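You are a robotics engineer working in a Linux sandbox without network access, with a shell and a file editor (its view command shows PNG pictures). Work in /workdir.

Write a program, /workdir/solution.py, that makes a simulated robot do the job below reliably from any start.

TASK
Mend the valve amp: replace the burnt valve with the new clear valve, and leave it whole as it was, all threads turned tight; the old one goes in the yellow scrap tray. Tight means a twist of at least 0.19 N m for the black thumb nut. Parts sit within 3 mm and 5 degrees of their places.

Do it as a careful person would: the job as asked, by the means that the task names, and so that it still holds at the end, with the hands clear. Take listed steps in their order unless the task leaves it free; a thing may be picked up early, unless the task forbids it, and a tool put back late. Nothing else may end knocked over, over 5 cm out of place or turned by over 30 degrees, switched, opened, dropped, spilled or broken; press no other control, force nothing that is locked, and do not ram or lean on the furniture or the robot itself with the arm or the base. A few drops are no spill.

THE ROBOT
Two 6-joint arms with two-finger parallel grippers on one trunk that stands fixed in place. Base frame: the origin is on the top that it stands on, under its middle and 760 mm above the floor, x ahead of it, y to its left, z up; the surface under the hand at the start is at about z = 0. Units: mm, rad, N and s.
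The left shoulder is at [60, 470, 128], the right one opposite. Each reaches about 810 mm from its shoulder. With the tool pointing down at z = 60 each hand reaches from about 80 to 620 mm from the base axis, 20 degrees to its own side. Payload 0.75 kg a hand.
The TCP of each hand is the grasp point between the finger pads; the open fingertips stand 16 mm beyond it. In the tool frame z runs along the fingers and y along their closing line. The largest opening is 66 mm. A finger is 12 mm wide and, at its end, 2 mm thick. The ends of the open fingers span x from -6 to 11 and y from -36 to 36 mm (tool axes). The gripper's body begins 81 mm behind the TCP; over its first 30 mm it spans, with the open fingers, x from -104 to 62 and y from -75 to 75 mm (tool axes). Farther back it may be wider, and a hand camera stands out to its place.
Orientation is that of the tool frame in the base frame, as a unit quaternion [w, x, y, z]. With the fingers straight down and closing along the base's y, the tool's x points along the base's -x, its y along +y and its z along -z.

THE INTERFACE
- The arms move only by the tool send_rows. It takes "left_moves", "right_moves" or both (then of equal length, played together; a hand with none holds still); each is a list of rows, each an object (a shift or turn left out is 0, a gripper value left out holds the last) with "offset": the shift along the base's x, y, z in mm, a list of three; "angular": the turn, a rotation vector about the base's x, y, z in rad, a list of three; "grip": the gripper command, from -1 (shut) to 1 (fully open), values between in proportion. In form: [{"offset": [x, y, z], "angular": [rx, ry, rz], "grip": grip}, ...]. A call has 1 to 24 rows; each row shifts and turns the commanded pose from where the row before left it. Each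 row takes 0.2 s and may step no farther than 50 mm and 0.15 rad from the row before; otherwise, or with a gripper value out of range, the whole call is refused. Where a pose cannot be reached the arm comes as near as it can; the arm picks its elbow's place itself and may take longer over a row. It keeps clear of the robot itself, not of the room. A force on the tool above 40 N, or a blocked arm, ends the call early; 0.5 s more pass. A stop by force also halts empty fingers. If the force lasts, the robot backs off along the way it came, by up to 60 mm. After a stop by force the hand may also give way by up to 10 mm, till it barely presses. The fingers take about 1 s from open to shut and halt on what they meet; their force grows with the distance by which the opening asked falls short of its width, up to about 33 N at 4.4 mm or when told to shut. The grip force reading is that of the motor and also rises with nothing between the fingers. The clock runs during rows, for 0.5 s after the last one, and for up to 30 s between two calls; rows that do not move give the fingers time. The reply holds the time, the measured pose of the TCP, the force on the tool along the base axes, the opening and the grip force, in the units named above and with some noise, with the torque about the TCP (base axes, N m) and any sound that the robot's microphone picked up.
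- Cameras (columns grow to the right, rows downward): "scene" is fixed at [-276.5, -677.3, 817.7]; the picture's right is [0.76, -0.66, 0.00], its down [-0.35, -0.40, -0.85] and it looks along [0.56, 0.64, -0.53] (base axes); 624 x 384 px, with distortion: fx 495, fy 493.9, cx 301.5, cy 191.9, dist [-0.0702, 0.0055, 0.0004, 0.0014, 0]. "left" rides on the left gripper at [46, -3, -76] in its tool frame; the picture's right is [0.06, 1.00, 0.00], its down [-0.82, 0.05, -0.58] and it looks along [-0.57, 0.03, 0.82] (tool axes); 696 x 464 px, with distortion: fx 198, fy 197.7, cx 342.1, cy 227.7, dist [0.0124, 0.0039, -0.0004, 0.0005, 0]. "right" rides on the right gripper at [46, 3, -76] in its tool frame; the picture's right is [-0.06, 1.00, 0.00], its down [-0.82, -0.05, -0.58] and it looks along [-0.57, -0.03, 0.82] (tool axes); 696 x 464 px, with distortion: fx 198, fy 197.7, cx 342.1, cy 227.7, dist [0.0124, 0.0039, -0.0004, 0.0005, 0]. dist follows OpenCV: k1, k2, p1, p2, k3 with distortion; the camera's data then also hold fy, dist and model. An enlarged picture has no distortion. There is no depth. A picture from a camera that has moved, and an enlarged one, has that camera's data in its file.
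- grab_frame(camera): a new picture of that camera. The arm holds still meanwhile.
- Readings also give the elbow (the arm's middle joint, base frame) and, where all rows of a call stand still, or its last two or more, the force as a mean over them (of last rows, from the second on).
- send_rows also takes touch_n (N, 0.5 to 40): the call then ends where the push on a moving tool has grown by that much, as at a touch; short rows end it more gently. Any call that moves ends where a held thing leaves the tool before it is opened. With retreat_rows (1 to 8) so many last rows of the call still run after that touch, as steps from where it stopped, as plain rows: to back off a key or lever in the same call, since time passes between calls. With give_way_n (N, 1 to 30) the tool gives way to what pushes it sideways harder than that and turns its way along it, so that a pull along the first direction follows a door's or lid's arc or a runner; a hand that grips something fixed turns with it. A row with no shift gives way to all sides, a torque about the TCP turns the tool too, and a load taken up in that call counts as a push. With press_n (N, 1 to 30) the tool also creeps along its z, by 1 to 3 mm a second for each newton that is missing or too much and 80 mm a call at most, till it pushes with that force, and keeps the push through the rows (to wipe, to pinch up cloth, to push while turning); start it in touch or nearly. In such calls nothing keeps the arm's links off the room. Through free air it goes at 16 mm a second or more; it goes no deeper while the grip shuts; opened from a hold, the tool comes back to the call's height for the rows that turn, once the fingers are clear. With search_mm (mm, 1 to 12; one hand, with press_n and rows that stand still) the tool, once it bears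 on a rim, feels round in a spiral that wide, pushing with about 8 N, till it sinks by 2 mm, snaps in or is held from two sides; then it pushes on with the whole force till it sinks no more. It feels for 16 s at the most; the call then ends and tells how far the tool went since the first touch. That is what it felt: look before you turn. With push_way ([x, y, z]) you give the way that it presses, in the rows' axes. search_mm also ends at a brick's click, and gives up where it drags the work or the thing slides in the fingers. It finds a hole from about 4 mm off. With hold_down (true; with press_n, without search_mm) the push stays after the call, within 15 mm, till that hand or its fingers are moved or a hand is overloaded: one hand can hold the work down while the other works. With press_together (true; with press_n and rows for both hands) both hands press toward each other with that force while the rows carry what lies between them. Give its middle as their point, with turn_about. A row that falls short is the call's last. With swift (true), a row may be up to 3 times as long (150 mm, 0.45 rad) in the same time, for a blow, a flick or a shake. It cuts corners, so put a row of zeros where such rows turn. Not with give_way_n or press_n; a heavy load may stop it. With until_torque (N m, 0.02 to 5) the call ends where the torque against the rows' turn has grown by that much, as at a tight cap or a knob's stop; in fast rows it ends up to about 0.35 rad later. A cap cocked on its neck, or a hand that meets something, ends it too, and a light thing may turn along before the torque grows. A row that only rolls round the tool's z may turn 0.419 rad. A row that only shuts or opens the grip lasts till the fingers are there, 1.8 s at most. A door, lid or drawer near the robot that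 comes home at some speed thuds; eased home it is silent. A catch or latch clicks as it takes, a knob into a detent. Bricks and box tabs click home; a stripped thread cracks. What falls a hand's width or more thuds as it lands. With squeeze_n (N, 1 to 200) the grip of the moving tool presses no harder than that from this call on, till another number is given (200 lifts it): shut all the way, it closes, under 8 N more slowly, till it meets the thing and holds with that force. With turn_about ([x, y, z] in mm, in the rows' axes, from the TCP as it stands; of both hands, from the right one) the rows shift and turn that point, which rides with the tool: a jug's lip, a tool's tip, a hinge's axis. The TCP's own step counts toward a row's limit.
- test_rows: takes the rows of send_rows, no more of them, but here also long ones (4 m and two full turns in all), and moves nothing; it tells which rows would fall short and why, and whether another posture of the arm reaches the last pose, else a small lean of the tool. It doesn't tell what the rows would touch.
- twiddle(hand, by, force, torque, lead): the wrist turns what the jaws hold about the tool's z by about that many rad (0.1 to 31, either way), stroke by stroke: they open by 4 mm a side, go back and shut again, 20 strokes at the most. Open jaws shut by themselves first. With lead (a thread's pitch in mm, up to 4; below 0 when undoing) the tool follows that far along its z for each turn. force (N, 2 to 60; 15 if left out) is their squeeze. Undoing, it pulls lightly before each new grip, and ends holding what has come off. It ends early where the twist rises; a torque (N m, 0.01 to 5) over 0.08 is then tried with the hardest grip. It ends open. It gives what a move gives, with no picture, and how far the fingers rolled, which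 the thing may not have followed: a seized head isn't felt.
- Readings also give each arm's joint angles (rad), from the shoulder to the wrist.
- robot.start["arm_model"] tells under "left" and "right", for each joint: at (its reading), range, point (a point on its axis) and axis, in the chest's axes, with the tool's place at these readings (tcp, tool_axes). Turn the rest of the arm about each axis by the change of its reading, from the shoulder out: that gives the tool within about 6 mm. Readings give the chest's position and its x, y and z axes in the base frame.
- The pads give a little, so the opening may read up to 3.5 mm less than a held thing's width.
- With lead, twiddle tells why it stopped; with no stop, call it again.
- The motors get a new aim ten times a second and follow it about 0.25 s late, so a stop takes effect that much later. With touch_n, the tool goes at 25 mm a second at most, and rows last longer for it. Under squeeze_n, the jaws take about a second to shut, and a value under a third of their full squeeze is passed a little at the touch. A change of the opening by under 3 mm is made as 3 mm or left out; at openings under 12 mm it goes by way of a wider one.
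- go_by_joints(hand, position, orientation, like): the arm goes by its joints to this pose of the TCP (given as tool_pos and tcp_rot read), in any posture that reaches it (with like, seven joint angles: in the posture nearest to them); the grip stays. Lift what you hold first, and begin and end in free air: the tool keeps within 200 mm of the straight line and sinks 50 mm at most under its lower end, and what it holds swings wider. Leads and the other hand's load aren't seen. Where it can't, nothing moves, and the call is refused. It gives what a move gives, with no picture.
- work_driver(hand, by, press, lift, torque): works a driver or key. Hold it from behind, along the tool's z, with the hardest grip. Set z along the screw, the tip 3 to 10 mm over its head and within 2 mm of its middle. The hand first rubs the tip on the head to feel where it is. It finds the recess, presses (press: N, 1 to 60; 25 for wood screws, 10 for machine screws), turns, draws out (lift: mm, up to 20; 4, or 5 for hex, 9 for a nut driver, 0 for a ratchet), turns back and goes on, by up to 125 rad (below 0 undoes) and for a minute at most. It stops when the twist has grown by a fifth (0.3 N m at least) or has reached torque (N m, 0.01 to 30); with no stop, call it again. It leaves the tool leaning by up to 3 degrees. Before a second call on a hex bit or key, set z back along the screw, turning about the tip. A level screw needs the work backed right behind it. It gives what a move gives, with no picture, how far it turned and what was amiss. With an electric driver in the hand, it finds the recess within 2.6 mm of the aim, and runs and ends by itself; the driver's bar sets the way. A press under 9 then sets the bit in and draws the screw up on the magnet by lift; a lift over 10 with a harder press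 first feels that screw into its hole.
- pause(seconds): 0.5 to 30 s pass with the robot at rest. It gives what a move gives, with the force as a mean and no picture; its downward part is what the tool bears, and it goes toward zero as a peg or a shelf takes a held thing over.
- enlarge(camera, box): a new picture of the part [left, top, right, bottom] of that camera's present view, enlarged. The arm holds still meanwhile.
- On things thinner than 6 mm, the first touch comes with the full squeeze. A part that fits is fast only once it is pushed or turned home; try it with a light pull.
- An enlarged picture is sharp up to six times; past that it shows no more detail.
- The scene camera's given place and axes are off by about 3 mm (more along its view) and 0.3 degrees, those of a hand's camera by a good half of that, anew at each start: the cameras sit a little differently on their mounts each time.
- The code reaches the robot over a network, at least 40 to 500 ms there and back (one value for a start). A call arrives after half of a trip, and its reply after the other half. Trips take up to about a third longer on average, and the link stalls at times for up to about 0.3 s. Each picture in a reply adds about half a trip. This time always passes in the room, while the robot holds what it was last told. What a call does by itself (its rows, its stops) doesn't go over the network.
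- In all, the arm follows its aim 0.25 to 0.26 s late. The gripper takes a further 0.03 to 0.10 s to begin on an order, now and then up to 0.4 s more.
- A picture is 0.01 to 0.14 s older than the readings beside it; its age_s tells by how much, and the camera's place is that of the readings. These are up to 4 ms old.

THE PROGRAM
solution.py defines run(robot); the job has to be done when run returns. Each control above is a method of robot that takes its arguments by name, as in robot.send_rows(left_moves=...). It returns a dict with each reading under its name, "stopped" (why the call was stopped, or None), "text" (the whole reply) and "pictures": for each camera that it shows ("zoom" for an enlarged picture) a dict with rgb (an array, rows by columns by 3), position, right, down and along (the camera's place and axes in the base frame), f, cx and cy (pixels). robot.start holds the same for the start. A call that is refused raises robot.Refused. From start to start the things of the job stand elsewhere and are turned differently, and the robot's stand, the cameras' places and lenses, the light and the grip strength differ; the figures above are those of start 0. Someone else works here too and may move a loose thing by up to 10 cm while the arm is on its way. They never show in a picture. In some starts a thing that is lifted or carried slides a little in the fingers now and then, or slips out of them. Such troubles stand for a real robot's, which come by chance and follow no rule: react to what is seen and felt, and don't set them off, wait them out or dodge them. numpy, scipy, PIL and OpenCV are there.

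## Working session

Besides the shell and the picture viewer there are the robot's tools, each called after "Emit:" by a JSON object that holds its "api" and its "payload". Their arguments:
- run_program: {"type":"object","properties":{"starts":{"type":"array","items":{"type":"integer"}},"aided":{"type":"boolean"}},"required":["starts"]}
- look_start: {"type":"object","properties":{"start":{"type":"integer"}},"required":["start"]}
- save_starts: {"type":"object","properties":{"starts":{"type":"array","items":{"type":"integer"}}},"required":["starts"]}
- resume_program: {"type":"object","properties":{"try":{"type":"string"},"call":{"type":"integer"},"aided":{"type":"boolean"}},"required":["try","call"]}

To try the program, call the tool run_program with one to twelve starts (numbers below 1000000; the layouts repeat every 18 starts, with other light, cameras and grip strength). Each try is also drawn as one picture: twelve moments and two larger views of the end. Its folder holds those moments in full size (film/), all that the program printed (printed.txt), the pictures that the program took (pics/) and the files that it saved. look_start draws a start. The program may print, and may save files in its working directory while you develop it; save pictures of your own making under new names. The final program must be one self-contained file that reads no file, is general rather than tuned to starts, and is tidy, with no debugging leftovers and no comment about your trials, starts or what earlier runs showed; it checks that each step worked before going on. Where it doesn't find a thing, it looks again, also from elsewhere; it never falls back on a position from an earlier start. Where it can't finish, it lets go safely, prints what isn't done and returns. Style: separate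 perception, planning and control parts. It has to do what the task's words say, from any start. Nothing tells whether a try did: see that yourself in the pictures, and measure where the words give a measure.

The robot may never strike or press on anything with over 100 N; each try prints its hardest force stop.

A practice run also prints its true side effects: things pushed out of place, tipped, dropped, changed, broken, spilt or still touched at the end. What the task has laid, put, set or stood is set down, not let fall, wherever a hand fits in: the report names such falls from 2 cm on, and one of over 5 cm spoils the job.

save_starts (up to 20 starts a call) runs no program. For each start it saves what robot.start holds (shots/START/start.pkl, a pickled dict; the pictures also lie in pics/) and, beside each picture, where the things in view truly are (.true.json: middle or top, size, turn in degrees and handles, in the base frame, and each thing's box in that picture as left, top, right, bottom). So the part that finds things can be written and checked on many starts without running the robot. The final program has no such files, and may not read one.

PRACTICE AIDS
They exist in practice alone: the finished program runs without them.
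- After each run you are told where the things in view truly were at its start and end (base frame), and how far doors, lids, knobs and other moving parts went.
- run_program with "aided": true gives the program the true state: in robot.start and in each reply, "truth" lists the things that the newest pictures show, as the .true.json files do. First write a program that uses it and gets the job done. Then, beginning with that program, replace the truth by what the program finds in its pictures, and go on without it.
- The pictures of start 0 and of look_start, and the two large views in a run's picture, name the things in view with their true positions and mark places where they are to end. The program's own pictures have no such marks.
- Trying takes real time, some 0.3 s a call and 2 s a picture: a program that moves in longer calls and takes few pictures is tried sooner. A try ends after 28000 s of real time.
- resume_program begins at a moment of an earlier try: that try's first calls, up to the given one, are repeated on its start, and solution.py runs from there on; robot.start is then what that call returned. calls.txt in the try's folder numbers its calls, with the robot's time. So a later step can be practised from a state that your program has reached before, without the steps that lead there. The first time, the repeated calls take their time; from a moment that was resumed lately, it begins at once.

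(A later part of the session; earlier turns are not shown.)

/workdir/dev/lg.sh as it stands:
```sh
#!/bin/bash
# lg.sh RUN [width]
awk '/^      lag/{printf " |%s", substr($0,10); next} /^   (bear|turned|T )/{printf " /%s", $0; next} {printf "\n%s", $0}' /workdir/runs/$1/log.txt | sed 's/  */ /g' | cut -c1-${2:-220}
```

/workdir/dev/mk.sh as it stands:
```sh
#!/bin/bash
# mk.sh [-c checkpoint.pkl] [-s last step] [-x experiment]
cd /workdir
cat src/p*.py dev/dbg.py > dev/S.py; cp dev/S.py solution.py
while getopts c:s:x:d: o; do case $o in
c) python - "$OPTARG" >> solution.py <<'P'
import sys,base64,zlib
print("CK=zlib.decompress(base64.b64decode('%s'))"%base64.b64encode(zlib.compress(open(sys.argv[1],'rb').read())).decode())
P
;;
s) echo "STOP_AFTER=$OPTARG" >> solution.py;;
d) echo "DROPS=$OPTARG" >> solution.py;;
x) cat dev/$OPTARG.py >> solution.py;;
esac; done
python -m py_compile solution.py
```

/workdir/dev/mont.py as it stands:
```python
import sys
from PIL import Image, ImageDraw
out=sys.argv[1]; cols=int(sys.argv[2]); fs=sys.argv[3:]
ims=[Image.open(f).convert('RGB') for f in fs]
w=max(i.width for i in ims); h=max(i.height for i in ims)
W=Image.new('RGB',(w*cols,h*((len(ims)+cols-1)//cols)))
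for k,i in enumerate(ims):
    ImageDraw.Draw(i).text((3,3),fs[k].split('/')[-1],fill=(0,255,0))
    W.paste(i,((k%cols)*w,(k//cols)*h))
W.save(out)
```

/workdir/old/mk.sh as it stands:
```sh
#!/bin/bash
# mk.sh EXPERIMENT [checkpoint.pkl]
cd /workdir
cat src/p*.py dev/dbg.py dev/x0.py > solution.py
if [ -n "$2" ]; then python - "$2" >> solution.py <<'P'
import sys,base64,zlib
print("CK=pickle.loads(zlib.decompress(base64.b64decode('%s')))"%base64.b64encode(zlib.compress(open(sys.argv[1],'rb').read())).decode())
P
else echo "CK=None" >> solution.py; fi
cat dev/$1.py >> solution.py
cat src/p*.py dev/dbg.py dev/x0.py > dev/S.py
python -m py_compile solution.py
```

View /workdir/runs/033_start14/film.png

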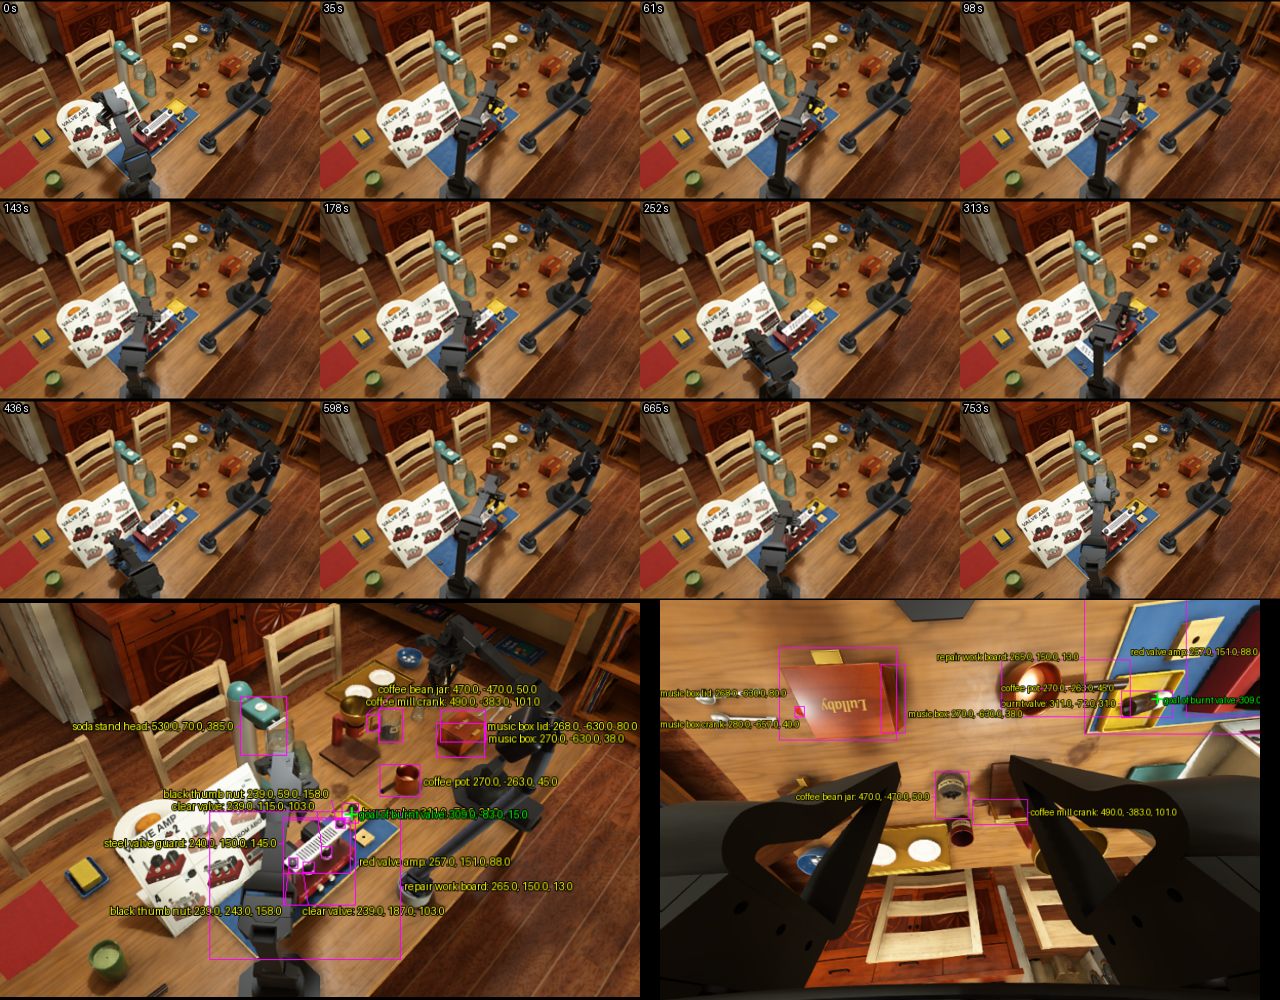

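```bash
cd /workdir && mkdir -p bak/src_v2 && cp src/*.py bak/src_v2/ && ls runs/033_start17/ck* && bash dev/mk.sh -c runs/033_start17/ck196.pkl -s 7 -d "{6:('drop',15),7:('drop',20)}"
```

```text
runs/033_start17/ck000.pkl
runs/033_start17/ck005.pkl
runs/033_start17/ck074.pkl
runs/033_start17/ck149.pkl
runs/033_start17/ck170.pkl
runs/033_start17/ck174.pkl
runs/033_start17/ck196.pkl
runs/033_start17/ck206.pkl
runs/033_start17/ck247.pkl
runs/033_start17/ck281.pkl
runs/033_start17/ck380.pkl
runs/033_start17/ck478.pkl
```

Emit:
{"api": "resume_program", "payload": {"try": "033_start17", "call": 196, "aided": true}}

```text
start 17: the program ran to its end; ended at 351 s after 62 calls; force stops 0; side effects: none; picture: runs/034_start17/film.png
truly, at the start (base frame, mm): red valve amp middle [258.0, 150.0, 88.0], turned -90.0 degrees; steel valve guard middle [240.0, 150.0, 146.0], turned -90.0 degrees; clear valve middle [240.0, 186.0, 103.0], turned -90.0 degrees; clear valve middle [220.0, -35.0, 54.0], turned -90.0 degrees; black thumb nut middle [240.0, 242.0, 158.0], turned -90.0 degrees; black thumb nut middle [240.0, 58.0, 158.0], turned -90.0 degrees; burnt valve middle [240.0, 114.0, 103.0], turned -90.0 degrees; amp scrap top [309.0, -82.0, 15.0], turned -90.0 degrees; music box lid middle [268.0, -630.0, 80.0], turned to -0.0 degrees (shut 0.0, open 100.0); coffee mill crank middle [490.0, -383.0, 101.0], turned to 0.0 degrees (shut 0.0, open 360.0); coffee bean jar middle [470.0, -470.0, 50.0], turned -90.0 degrees; music box crank middle [280.0, -657.0, 40.0], turned to 0.0 degrees (shut 0.0, open 360.0); music box middle [270.0, -630.0, 38.0], turned -90.0 degrees; coffee pot middle [270.0, -263.0, 45.0], turned 90.0 degrees; valve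 amp leaflet middle [464.0, 356.0, 133.0], turned -90.0 degrees; tea glass middle [450.0, -620.0, 43.0], turned 90.0 degrees
truly, at the end (base frame, mm): red valve amp middle [258.0, 150.0, 88.0], turned -90.0 degrees; steel valve guard middle [264.0, 345.0, 18.0], turned 0.0 degrees; clear valve middle [240.0, 186.0, 103.0], turned -90.0 degrees; clear valve middle [220.0, -35.0, 54.0], turned -90.0 degrees; black thumb nut middle [275.0, 421.0, 17.0], turned -113.0 degrees; black thumb nut middle [234.0, 419.0, 17.0], turned -80.0 degrees; burnt valve middle [266.0, 62.0, 76.0], turned -171.0 degrees; amp scrap top [309.0, -82.0, 15.0], turned -90.0 degrees; music box lid middle [268.0, -630.0, 80.0], turned to -0.0 degrees (shut 0.0, open 100.0); soda stand head middle [530.0, 70.0, 385.0], slid to 0.0 (shut 0.0, open 150.0); soda siphon stand gas button middle [530.0, 70.0, 411.0], slid to -0.0 (shut 0.0, open 6.0); coffee mill crank middle [490.0, -383.0, 101.0], turned to 0.0 degrees (shut 0.0, open 360.0); repair work board middle [265.0, 150.0, 13.0], turned -90.0 degrees; coffee bean jar middle [470.0, -470.0, 50.0], turned -90.0 degrees; music box crank middle [280.0, -657.0, 40.0], turned to 0.0 degrees (shut 0.0, open 360.0); music box middle [270.0, -630.0, 38.0], turned -90.0 degrees
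truly, parts that move: music box lid turns from 0 (shut) to 100 (open) degrees: -0 at the start, -0 to -0 on the way, -0 at the end; coffee mill crank turns from 0 (shut) to 360 (open) degrees: 0 at the start, 0 to 0 on the way, 0 at the end; music box crank turns from 0 (shut) to 360 (open) degrees: 0 at the start, 0 to 0 on the way, 0 at the end; soda stand head slides from 0 (shut) to 150 (open) mm: 0 at the start, 0 to 0 on the way, 0 at the end; soda siphon stand gas button slides from 0 (shut) to 6 (open) mm: -0 at the start, -0 to -0 on the way, -0 at the end
Trouble: the burnt valve has left the fingers.
Trouble: the hand can't get at the burnt valve.
Trouble: the hand can't get at the burnt valve.
Trouble: the hand can't get at the burnt valve.
Trouble: the hand can't get at the burnt valve.
Not done: lay the burnt valve in the scrap tray; plug in the new valve; put the guard back; screw the first thumb nut tight; screw the second thumb nut tight; take the hand away.
```

```bash
cd /workdir && bash dev/lg.sh 034_start17 200 | head -70; ls runs/034_start17/*c.png
```

```text
== STEP 6 lay the burnt valve in the scrap tray call 196
- travel
** TEST drop 15
#197 2r [-0.4 0.4 14.7] -0.00 t 283.9 p [239.8 113.8 189.2] J6 0.061 F [0.2 0.0 -2.5] T [-0.03 -0.04 0.04] op 27.4 33.0 | [0 -18 -29 1 7 -8]
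#198 1r [0.0 0.0 0.0] 0.00 g41 t 284.9 p [240.5 113.4 191.9] J6 0.061 F [-1.1 1.2 -3.2] T [-0.08 0.00 0.01] op 41.4 0.1 | [2 -20 -18 1 -3 -6]
#199 pause t 287.0 p [240.5 113.4 191.9] J6 0.061 F [-0.4 2.2 -2.3] T [-0.06 0.02 -0.02] op 41.4 0.0 
#200 1r [0.0 0.0 0.0] 0.00 g0 t 288.4 p [240.1 113.0 191.9] J6 0.061 F [0.6 -0.7 -1.2] T [0.06 -0.01 0.05] op 0.0 16.9 | [1 -19 -18 -1 -2 -7]
!! TROUBLE Trouble the burnt valve has left the fingers
- retreat
#201 1r [0.0 0.0 0.0] 0.00 g16 t 289.3 p [240.4 113.1 191.9] J6 0.061 F [-0.4 -0.7 -2.1] T [-0.04 0.04 0.01] op 15.8 0.1 | [1 -20 -17 1 -3 -7]
#202 2r [0.0 0.0 10.8] 0.00 t 290.3 p [240.6 112.5 202.1] J6 0.061 F [-1.3 1.7 -2.3] T [-0.06 0.02 0.03] op 15.8 0.0 | [1 -21 -18 1 -1 -7]
#203 go_by_joints t 291.1 p [240.9 112.7 199.9] J6 0.061 F [0.3 -0.6 2.1] T [0.05 -0.01 0.00] op 15.8 0.1 
- survey
#204 1r [0.0 0.0 0.0] 0.00 g66 t 292.5 p [241.2 113.1 198.7] J6 0.061 F [0.3 0.2 1.8] T [-0.01 0.03 -0.05] op 65.9 0.1 | [1 -5 -4 2 1 1]
- travel
#205 11r [8.8 39.1 134.7] 1.06 t 295.4 p [248.3 150.6 329.1] J6 1.031 F [-2.9 3.9 -3.8] T [-0.07 -0.07 -0.09] op 65.9 0.1 | [-6 -5 -20 3 5 7]
 discover True [266.2 151.2 11.6 0.1 -0.0 0.3] [-0.1 -0.2 0.0 0.0 0.0 0.0] [-0.7 -0.2 -0.1 1.3 0.3 -0.4]
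== STEP 6 lay the burnt valve in the scrap tray call 206
- spot
#207 look board:70/0.94 amp:171/0.77 guard:181/1.00 nut0:33/0.94 nut1:34/0.91 v1:21/0.43 new:14/0.79 | hand [-18.2 1.4 319.1 -0.2 -0.0 -0.8] corr [0.0 -0.1 -0.1 0.0 0.0 0.0]
 not shown burnt 83/0.08
 patches burnt ['[234 414 27]', '[274 416 27]', '[274 179 78]', '[186 166 78]']
 not shown burnt 42/0.31
 not shown burnt 49/0.31
 not shown burnt 48/0.38
 not shown burnt 75/0.33
- travel
#213 4r [26.1 2.9 -46.0] 0.00 t 303.7 p [274.4 153.4 286.9] J6 0.988 F [0.4 -0.4 2.3] T [0.02 0.09 0.09] op 65.9 0.1 | [-2 -6 -5 -4 -1 -4]
- spot
#214 look board:81/0.95 amp:191/0.79 guard:185/1.00 nut0:34/0.94 nut1:32/0.84 v1:28/0.32 new:18/0.78 | hand [8.1 3.9 277.1 0.1 0.2 0.2] corr [0.3 0.1 0.1 -0.1 -0.0 -0.1]
 not shown burnt 99/0.30
 patches burnt ['[234 411 27]', '[274 414 27]', '[186 166 78]', '[276 186 78]']
 not shown burnt 54/0.28
 not shown burnt 54/0.30
 not shown burnt 81/0.25
 not shown burnt 31/0.35
- travel
#220 5r [-93.5 0.2 6.8] -0.00 t 312.4 p [184.2 154.0 290.9] J6 1.208 F [1.5 -4.6 3.9] T [0.02 0.07 -0.03] op 65.9 0.0 | [6 -17 -3 -1 -4 5]
- spot
#221 look board:72/0.96 amp:119/0.82 guard:98/0.98 nut0:33/0.91 nut1:10/0.80 v1:25/0.76 new:19/0.68 | hand [-82.6 5.1 281.0 -0.1 -0.3 0.0] corr [-0.1 0.2 0.0 0.1 -0.1 0.0]
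 not shown burnt 93/0.14
 patches burnt ['[231 411 27]', '[254 86 78]', '[209 184 78]', '[281 224 78]']
 not shown burnt 41/0.27
 not shown burnt 42/0.40
 not shown burnt 57/0.44
- travel
#227 7r [68.7 -123.8 -2.8] 0.01 t 321.6 p [247.0 30.6 285.5] J6 1.171 F [-3.1 8.2 -4.6] T [-0.06 0.04 0.04] op 65.9 0.1 | [-6 3 -39 -4 10 -5]
- spot
#228 look board:104/0.88 amp:162/0.81 guard:162/0.98 nut0:34/0.97 nut1:32/0.94 v1:23/0.48 new:21/0.62 | hand [-18.6 -118.0 275.4 -0.0 -4.7 -0.2] corr [0.1 -0.0 -0.4 -0.0 -0.0 0.1]
 not shown burnt 100/0.06
 patches burnt ['[274 414 27]', '[234 409 27]', '[194 31 78]', '[246 29 78]']
 not shown burnt 41/0.32
 not shown burnt 42/0.31
 not shown burnt 83/0.36
 not shown burnt 81/0.35
- travel
#234 7r [93.1 124.6 4.8] -0.00 t 330.9 p [347.2 152.6 287.3] J6 0.848 F [4.4 -5.6 3.4] T [0.00 -0.06 0.06] op 65.9 0.2 | [1 -29 -0 2 -1 -4]
- spot
#235 look board:54/0.81 amp:132/0.77 guard:171/0.99 nut0:33/0.97 nut1:34/0.91 v1:17/0.53 | hand [81.2 3.1 277.5 0.2 0.3 0.3] corr [0.3 -0.1 -0.1 -0.0 -0.0 0.1]
 not shown burnt 70/0.23
 patches burnt ['[236 411 27]', '[276 414 27]', '[269 59 78]', '[436 266 16]']
 not shown burnt 55/0.35
 not shown burnt 48/0.25
 confirm True [261.6 93.7 77.1 76.9 -60.8 80.3] mid [269.4 60.6 78.6] / T red valve amp [258.0, 150.0, 88.0] -90.0 0 / T steel valve guard [264.0, 345.0, 18.0] 0.0 0 / T clear valve [240.0, 186.0, 103
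- reach
!! TROUBLE Trouble the hand can't get at the burnt valve
- retreat
#240 1r [0.0 0.0 0.0] 0.00 g66 t 336.6 p [347.2 152.6 287.2] J6 0.848 F [4.9 -5.1 3.5] T [0.04 -0.05 0.08] op 65.9 0.1 | [1 -29 -1 2 -1 -4]
#241 go_by_joints t 337.5 p [347.2 152.5 283.4] J6 0.848 F [-0.3 0.3 0.7] T [0.00 0.02 0.00] op 65.9 0.1 
runs/034_start17/L208c.png
runs/034_start17/L209c.png
runs/034_start17/L210c.png
runs/034_start17/L211c.png
runs/034_start17/L212c.png
runs/034_start17/L215c.png
runs/034_start17/L216c.png
runs/034_start17/L217c.png
runs/034_start17/L218c.png
runs/034_start17/L219c.png
runs/034_start17/L222c.png
runs/034_start17/L223c.png
runs/034_start17/L224c.png
runs/034_start17/L225c.png
runs/034_start17/L226c.png
runs/034_start17/L229c.png
runs/034_start17/L230c.png
runs/034_start17/L231c.png
runs/034_start17/L232c.png
runs/034_start17/L233c.png
runs/034_start17/L236c.png
runs/034_start17/L237c.png
runs/034_start17/L238c.png
runs/034_start17/L239c.png
```

```bash
cd /workdir && python dev/mont.py v/m.png 2 runs/034_start17/L207s.png runs/034_start17/L228s.png runs/034_start17/L233c.png runs/034_start17/L239c.png
```

```text
Traceback (most recent call last):
  File "/workdir/dev/mont.py", line 4, in <module>
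    ims=[Image.open(f).convert('RGB') for f in fs]
         ~~~~~~~~~~^^^
FileNotFoundError: [Errno 2] No such file or directory: 'runs/034_start17/L207s.png'
```

View /workdir/v/m.png

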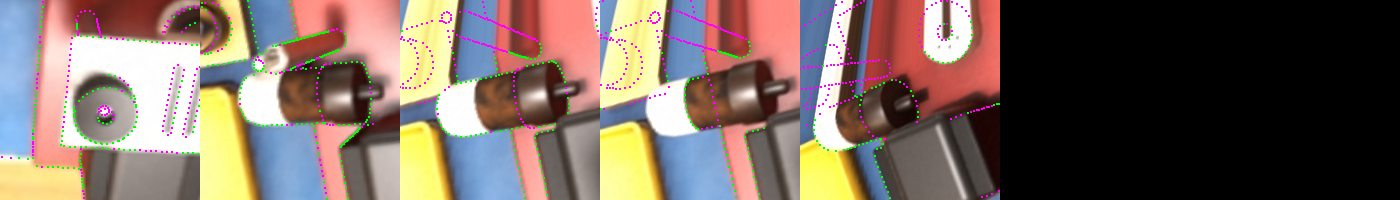

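```bash
cd /workdir && ls runs/034_start17/*s.png; python dev/mont.py v/m.png 2 runs/034_start17/L208s.png runs/034_start17/L229s.png runs/034_start17/L233c.png runs/034_start17/L239c.png
```

```text
runs/034_start17/L208s.png
runs/034_start17/L215s.png
runs/034_start17/L222s.png
runs/034_start17/L229s.png
runs/034_start17/L236s.png
```

View /workdir/v/m.png

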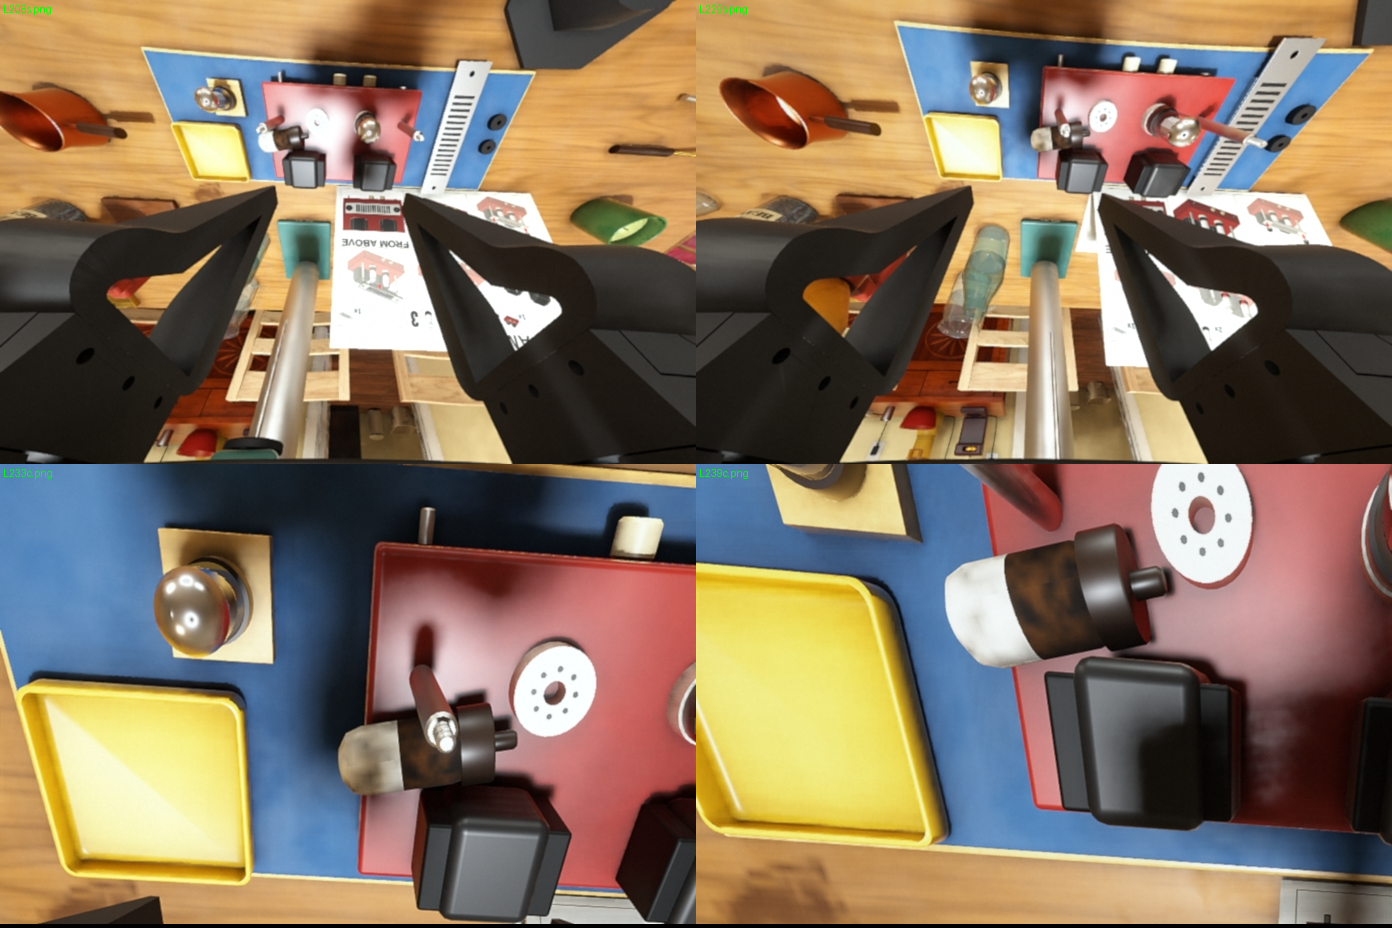

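```bash
cd /workdir && bash dev/mk.sh -c runs/033_start17/ck206.pkl -s 7 -d "{7:('drop',10)}"
```

```text
(no output)
```

Emit:
{"api": "resume_program", "payload": {"try": "033_start17", "call": 206, "aided": true}}

```text
start 17: the program ran to its end; ended at 348 s after 48 calls; force stops 0; side effects: none; picture: runs/035_start17/film.png
truly, at the start (base frame, mm): red valve amp middle [258.0, 150.0, 88.0], turned -90.0 degrees; steel valve guard middle [240.0, 150.0, 146.0], turned -90.0 degrees; clear valve middle [240.0, 186.0, 103.0], turned -90.0 degrees; clear valve middle [220.0, -35.0, 54.0], turned -90.0 degrees; black thumb nut middle [240.0, 242.0, 158.0], turned -90.0 degrees; black thumb nut middle [240.0, 58.0, 158.0], turned -90.0 degrees; burnt valve middle [240.0, 114.0, 103.0], turned -90.0 degrees; amp scrap top [309.0, -82.0, 15.0], turned -90.0 degrees; music box lid middle [268.0, -630.0, 80.0], turned to -0.0 degrees (shut 0.0, open 100.0); coffee mill crank middle [490.0, -383.0, 101.0], turned to 0.0 degrees (shut 0.0, open 360.0); coffee bean jar middle [470.0, -470.0, 50.0], turned -90.0 degrees; music box crank middle [280.0, -657.0, 40.0], turned to 0.0 degrees (shut 0.0, open 360.0); music box middle [270.0, -630.0, 38.0], turned -90.0 degrees; coffee pot middle [270.0, -263.0, 45.0], turned 90.0 degrees; valve amp leaflet middle [464.0, 356.0, 133.0], turned -90.0 degrees; tea glass middle [450.0, -620.0, 43.0], turned 90.0 degrees
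truly, at the end (base frame, mm): red valve amp middle [258.0, 150.0, 88.0], turned -90.0 degrees; steel valve guard middle [264.0, 345.0, 18.0], turned 0.0 degrees; clear valve middle [240.0, 186.0, 103.0], turned -90.0 degrees; clear valve middle [278.0, -43.0, 41.0], turned -103.0 degrees; black thumb nut middle [275.0, 421.0, 17.0], turned -113.0 degrees; black thumb nut middle [234.0, 419.0, 17.0], turned -80.0 degrees; burnt valve middle [336.0, -70.0, 30.0], turned 10.0 degrees; amp scrap top [309.0, -82.0, 15.0], turned -90.0 degrees; music box lid middle [268.0, -630.0, 80.0], turned to -0.0 degrees (shut 0.0, open 100.0); soda stand head middle [530.0, 70.0, 385.0], slid to 0.0 (shut 0.0, open 150.0); soda siphon stand gas button middle [530.0, 70.0, 411.0], slid to -0.0 (shut 0.0, open 6.0); coffee mill crank middle [490.0, -383.0, 101.0], turned to 0.0 degrees (shut 0.0, open 360.0); repair work board middle [265.0, 150.0, 13.0], turned -90.0 degrees; coffee bean jar middle [470.0, -470.0, 50.0], turned -90.0 degrees; music box crank middle [280.0, -657.0, 40.0], turned to 0.0 degrees (shut 0.0, open 360.0); music box middle [270.0, -630.0, 38.0], turned -90.0 degrees
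truly, parts that move: music box lid turns from 0 (shut) to 100 (open) degrees: -0 at the start, -0 to -0 on the way, -0 at the end; coffee mill crank turns from 0 (shut) to 360 (open) degrees: 0 at the start, 0 to 0 on the way, 0 at the end; music box crank turns from 0 (shut) to 360 (open) degrees: 0 at the start, 0 to 0 on the way, 0 at the end; soda stand head slides from 0 (shut) to 150 (open) mm: 0 at the start, 0 to 0 on the way, 0 at the end; soda siphon stand gas button slides from 0 (shut) to 6 (open) mm: -0 at the start, -0 to -0 on the way, -0 at the end
Trouble: the new valve has left the fingers.
Trouble: the hand can't get at the new valve.
Trouble: the hand can't get at the new valve.
Trouble: the hand can't get at the new valve.
Trouble: the hand can't get at the new valve.
Not done: plug in the new valve; put the guard back; screw the first thumb nut tight; screw the second thumb nut tight; take the hand away.
```

```bash
cd /workdir && bash dev/lg.sh 035_start17 220 | grep -E "TROUBLE|patches|confirm|shown|TEST|look" | head -40; ls runs/035_start17/*[sc].png; python dev/mont.py v/m.png 2 $(ls runs/035_start17/*s.png | head -2) $(ls runs/035_start17/*c.png | tail -2)
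```

```text
#209 look board:70/0.67 amp:86/0.97 new:58/0.66 | hand [-47.2 -185.4 118.7 -0.0 0.4 -75.1] corr [0.1 0.0 -0.4 -0.1 0.0 0.0]
#210 look board:101/0.97 amp:9/1.00 new:188/0.79 | hand [-47.2 -185.4 118.6 0.0 0.4 -75.1] corr [-0.1 0.0 -0.1 0.1 0.0 0.0]
#213 look board:67/0.94 amp:68/0.93 new:88/0.65 | hand [-44.3 -184.9 70.0 -0.5 0.1 -74.9] corr [-0.0 0.0 -0.1 -0.2 0.1 0.0]
#218 look board:53/0.79 amp:83/0.92 new:52/0.73 | hand [-45.6 -184.4 96.6 0.2 0.6 -74.9] corr [0.1 -0.1 -0.3 0.0 0.0 -0.1] | held [-45.3 -184.7 44.8 0.0 -0.7 -0.1] grip [0.4 0.3 51.8 0.2 1.3 -74.9] / T clear valve [219.0
** TEST drop 10
!! TROUBLE Trouble the new valve has left the fingers
#231 look board:77/0.91 amp:184/0.83 guard:180/1.00 nut0:33/0.94 nut1:34/0.82 v1:22/0.41 | hand [-19.5 6.6 322.5 -0.6 -0.6 -0.1] corr [-0.0 0.0 -0.0 0.0 -0.0 -0.0]
 not shown new 63/0.02
 patches new ['[234 411 27]', '[274 416 27]', '[336 -82 27]', '[334 -79 31]']
 not shown new 46/0.35
 not shown new 48/0.31
 confirm True [346.0 -99.5 26.8 -60.9 -74.2 -61.0] mid [339.4 -66.1 26.8] / T red valve amp [258.0, 150.0, 88.0] -90.0 0 / T steel valve guard [264.0, 345.0, 18.0] 0.0 0 / T clear valve [240.0, 186.0, 103.0] -90.0 0 / T 
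!! TROUBLE Trouble the hand can't get at the new valve
!! TROUBLE Trouble the hand can't get at the new valve
!! TROUBLE Trouble the hand can't get at the new valve
!! TROUBLE Trouble the hand can't get at the new valve
runs/035_start17/L232c.png
runs/035_start17/L232s.png
runs/035_start17/L233c.png
runs/035_start17/L234c.png
runs/035_start17/L235c.png
```

View /workdir/v/m.png

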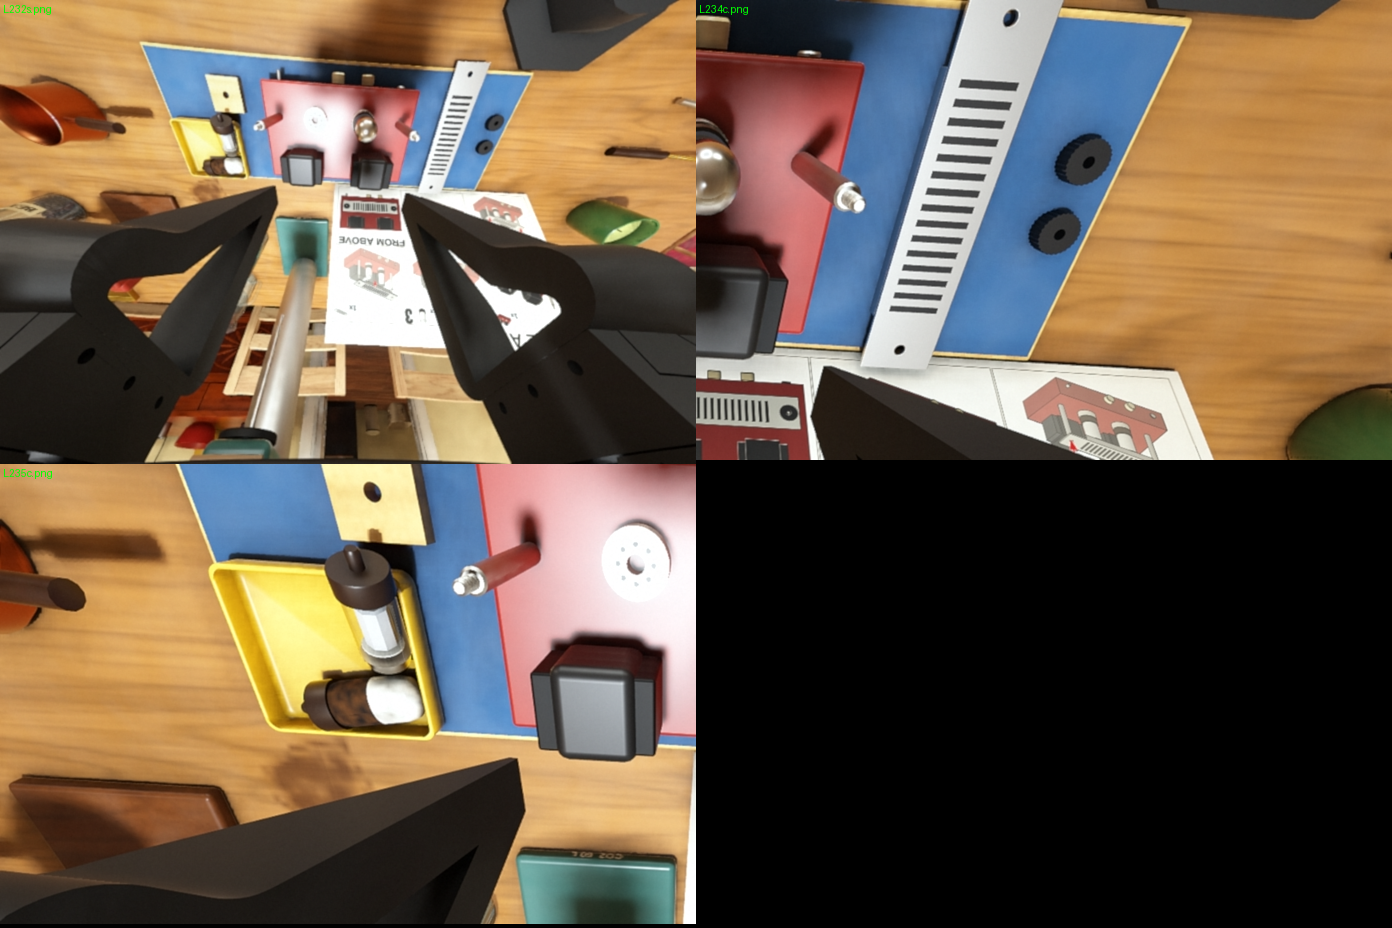

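```bash
cd /workdir && bash dev/mk.sh && df -h /workdir | tail -1 && du -sh runs
```

```text
/dev/vda        252G  3.6G   78G   5% /
1.8G	runs
```

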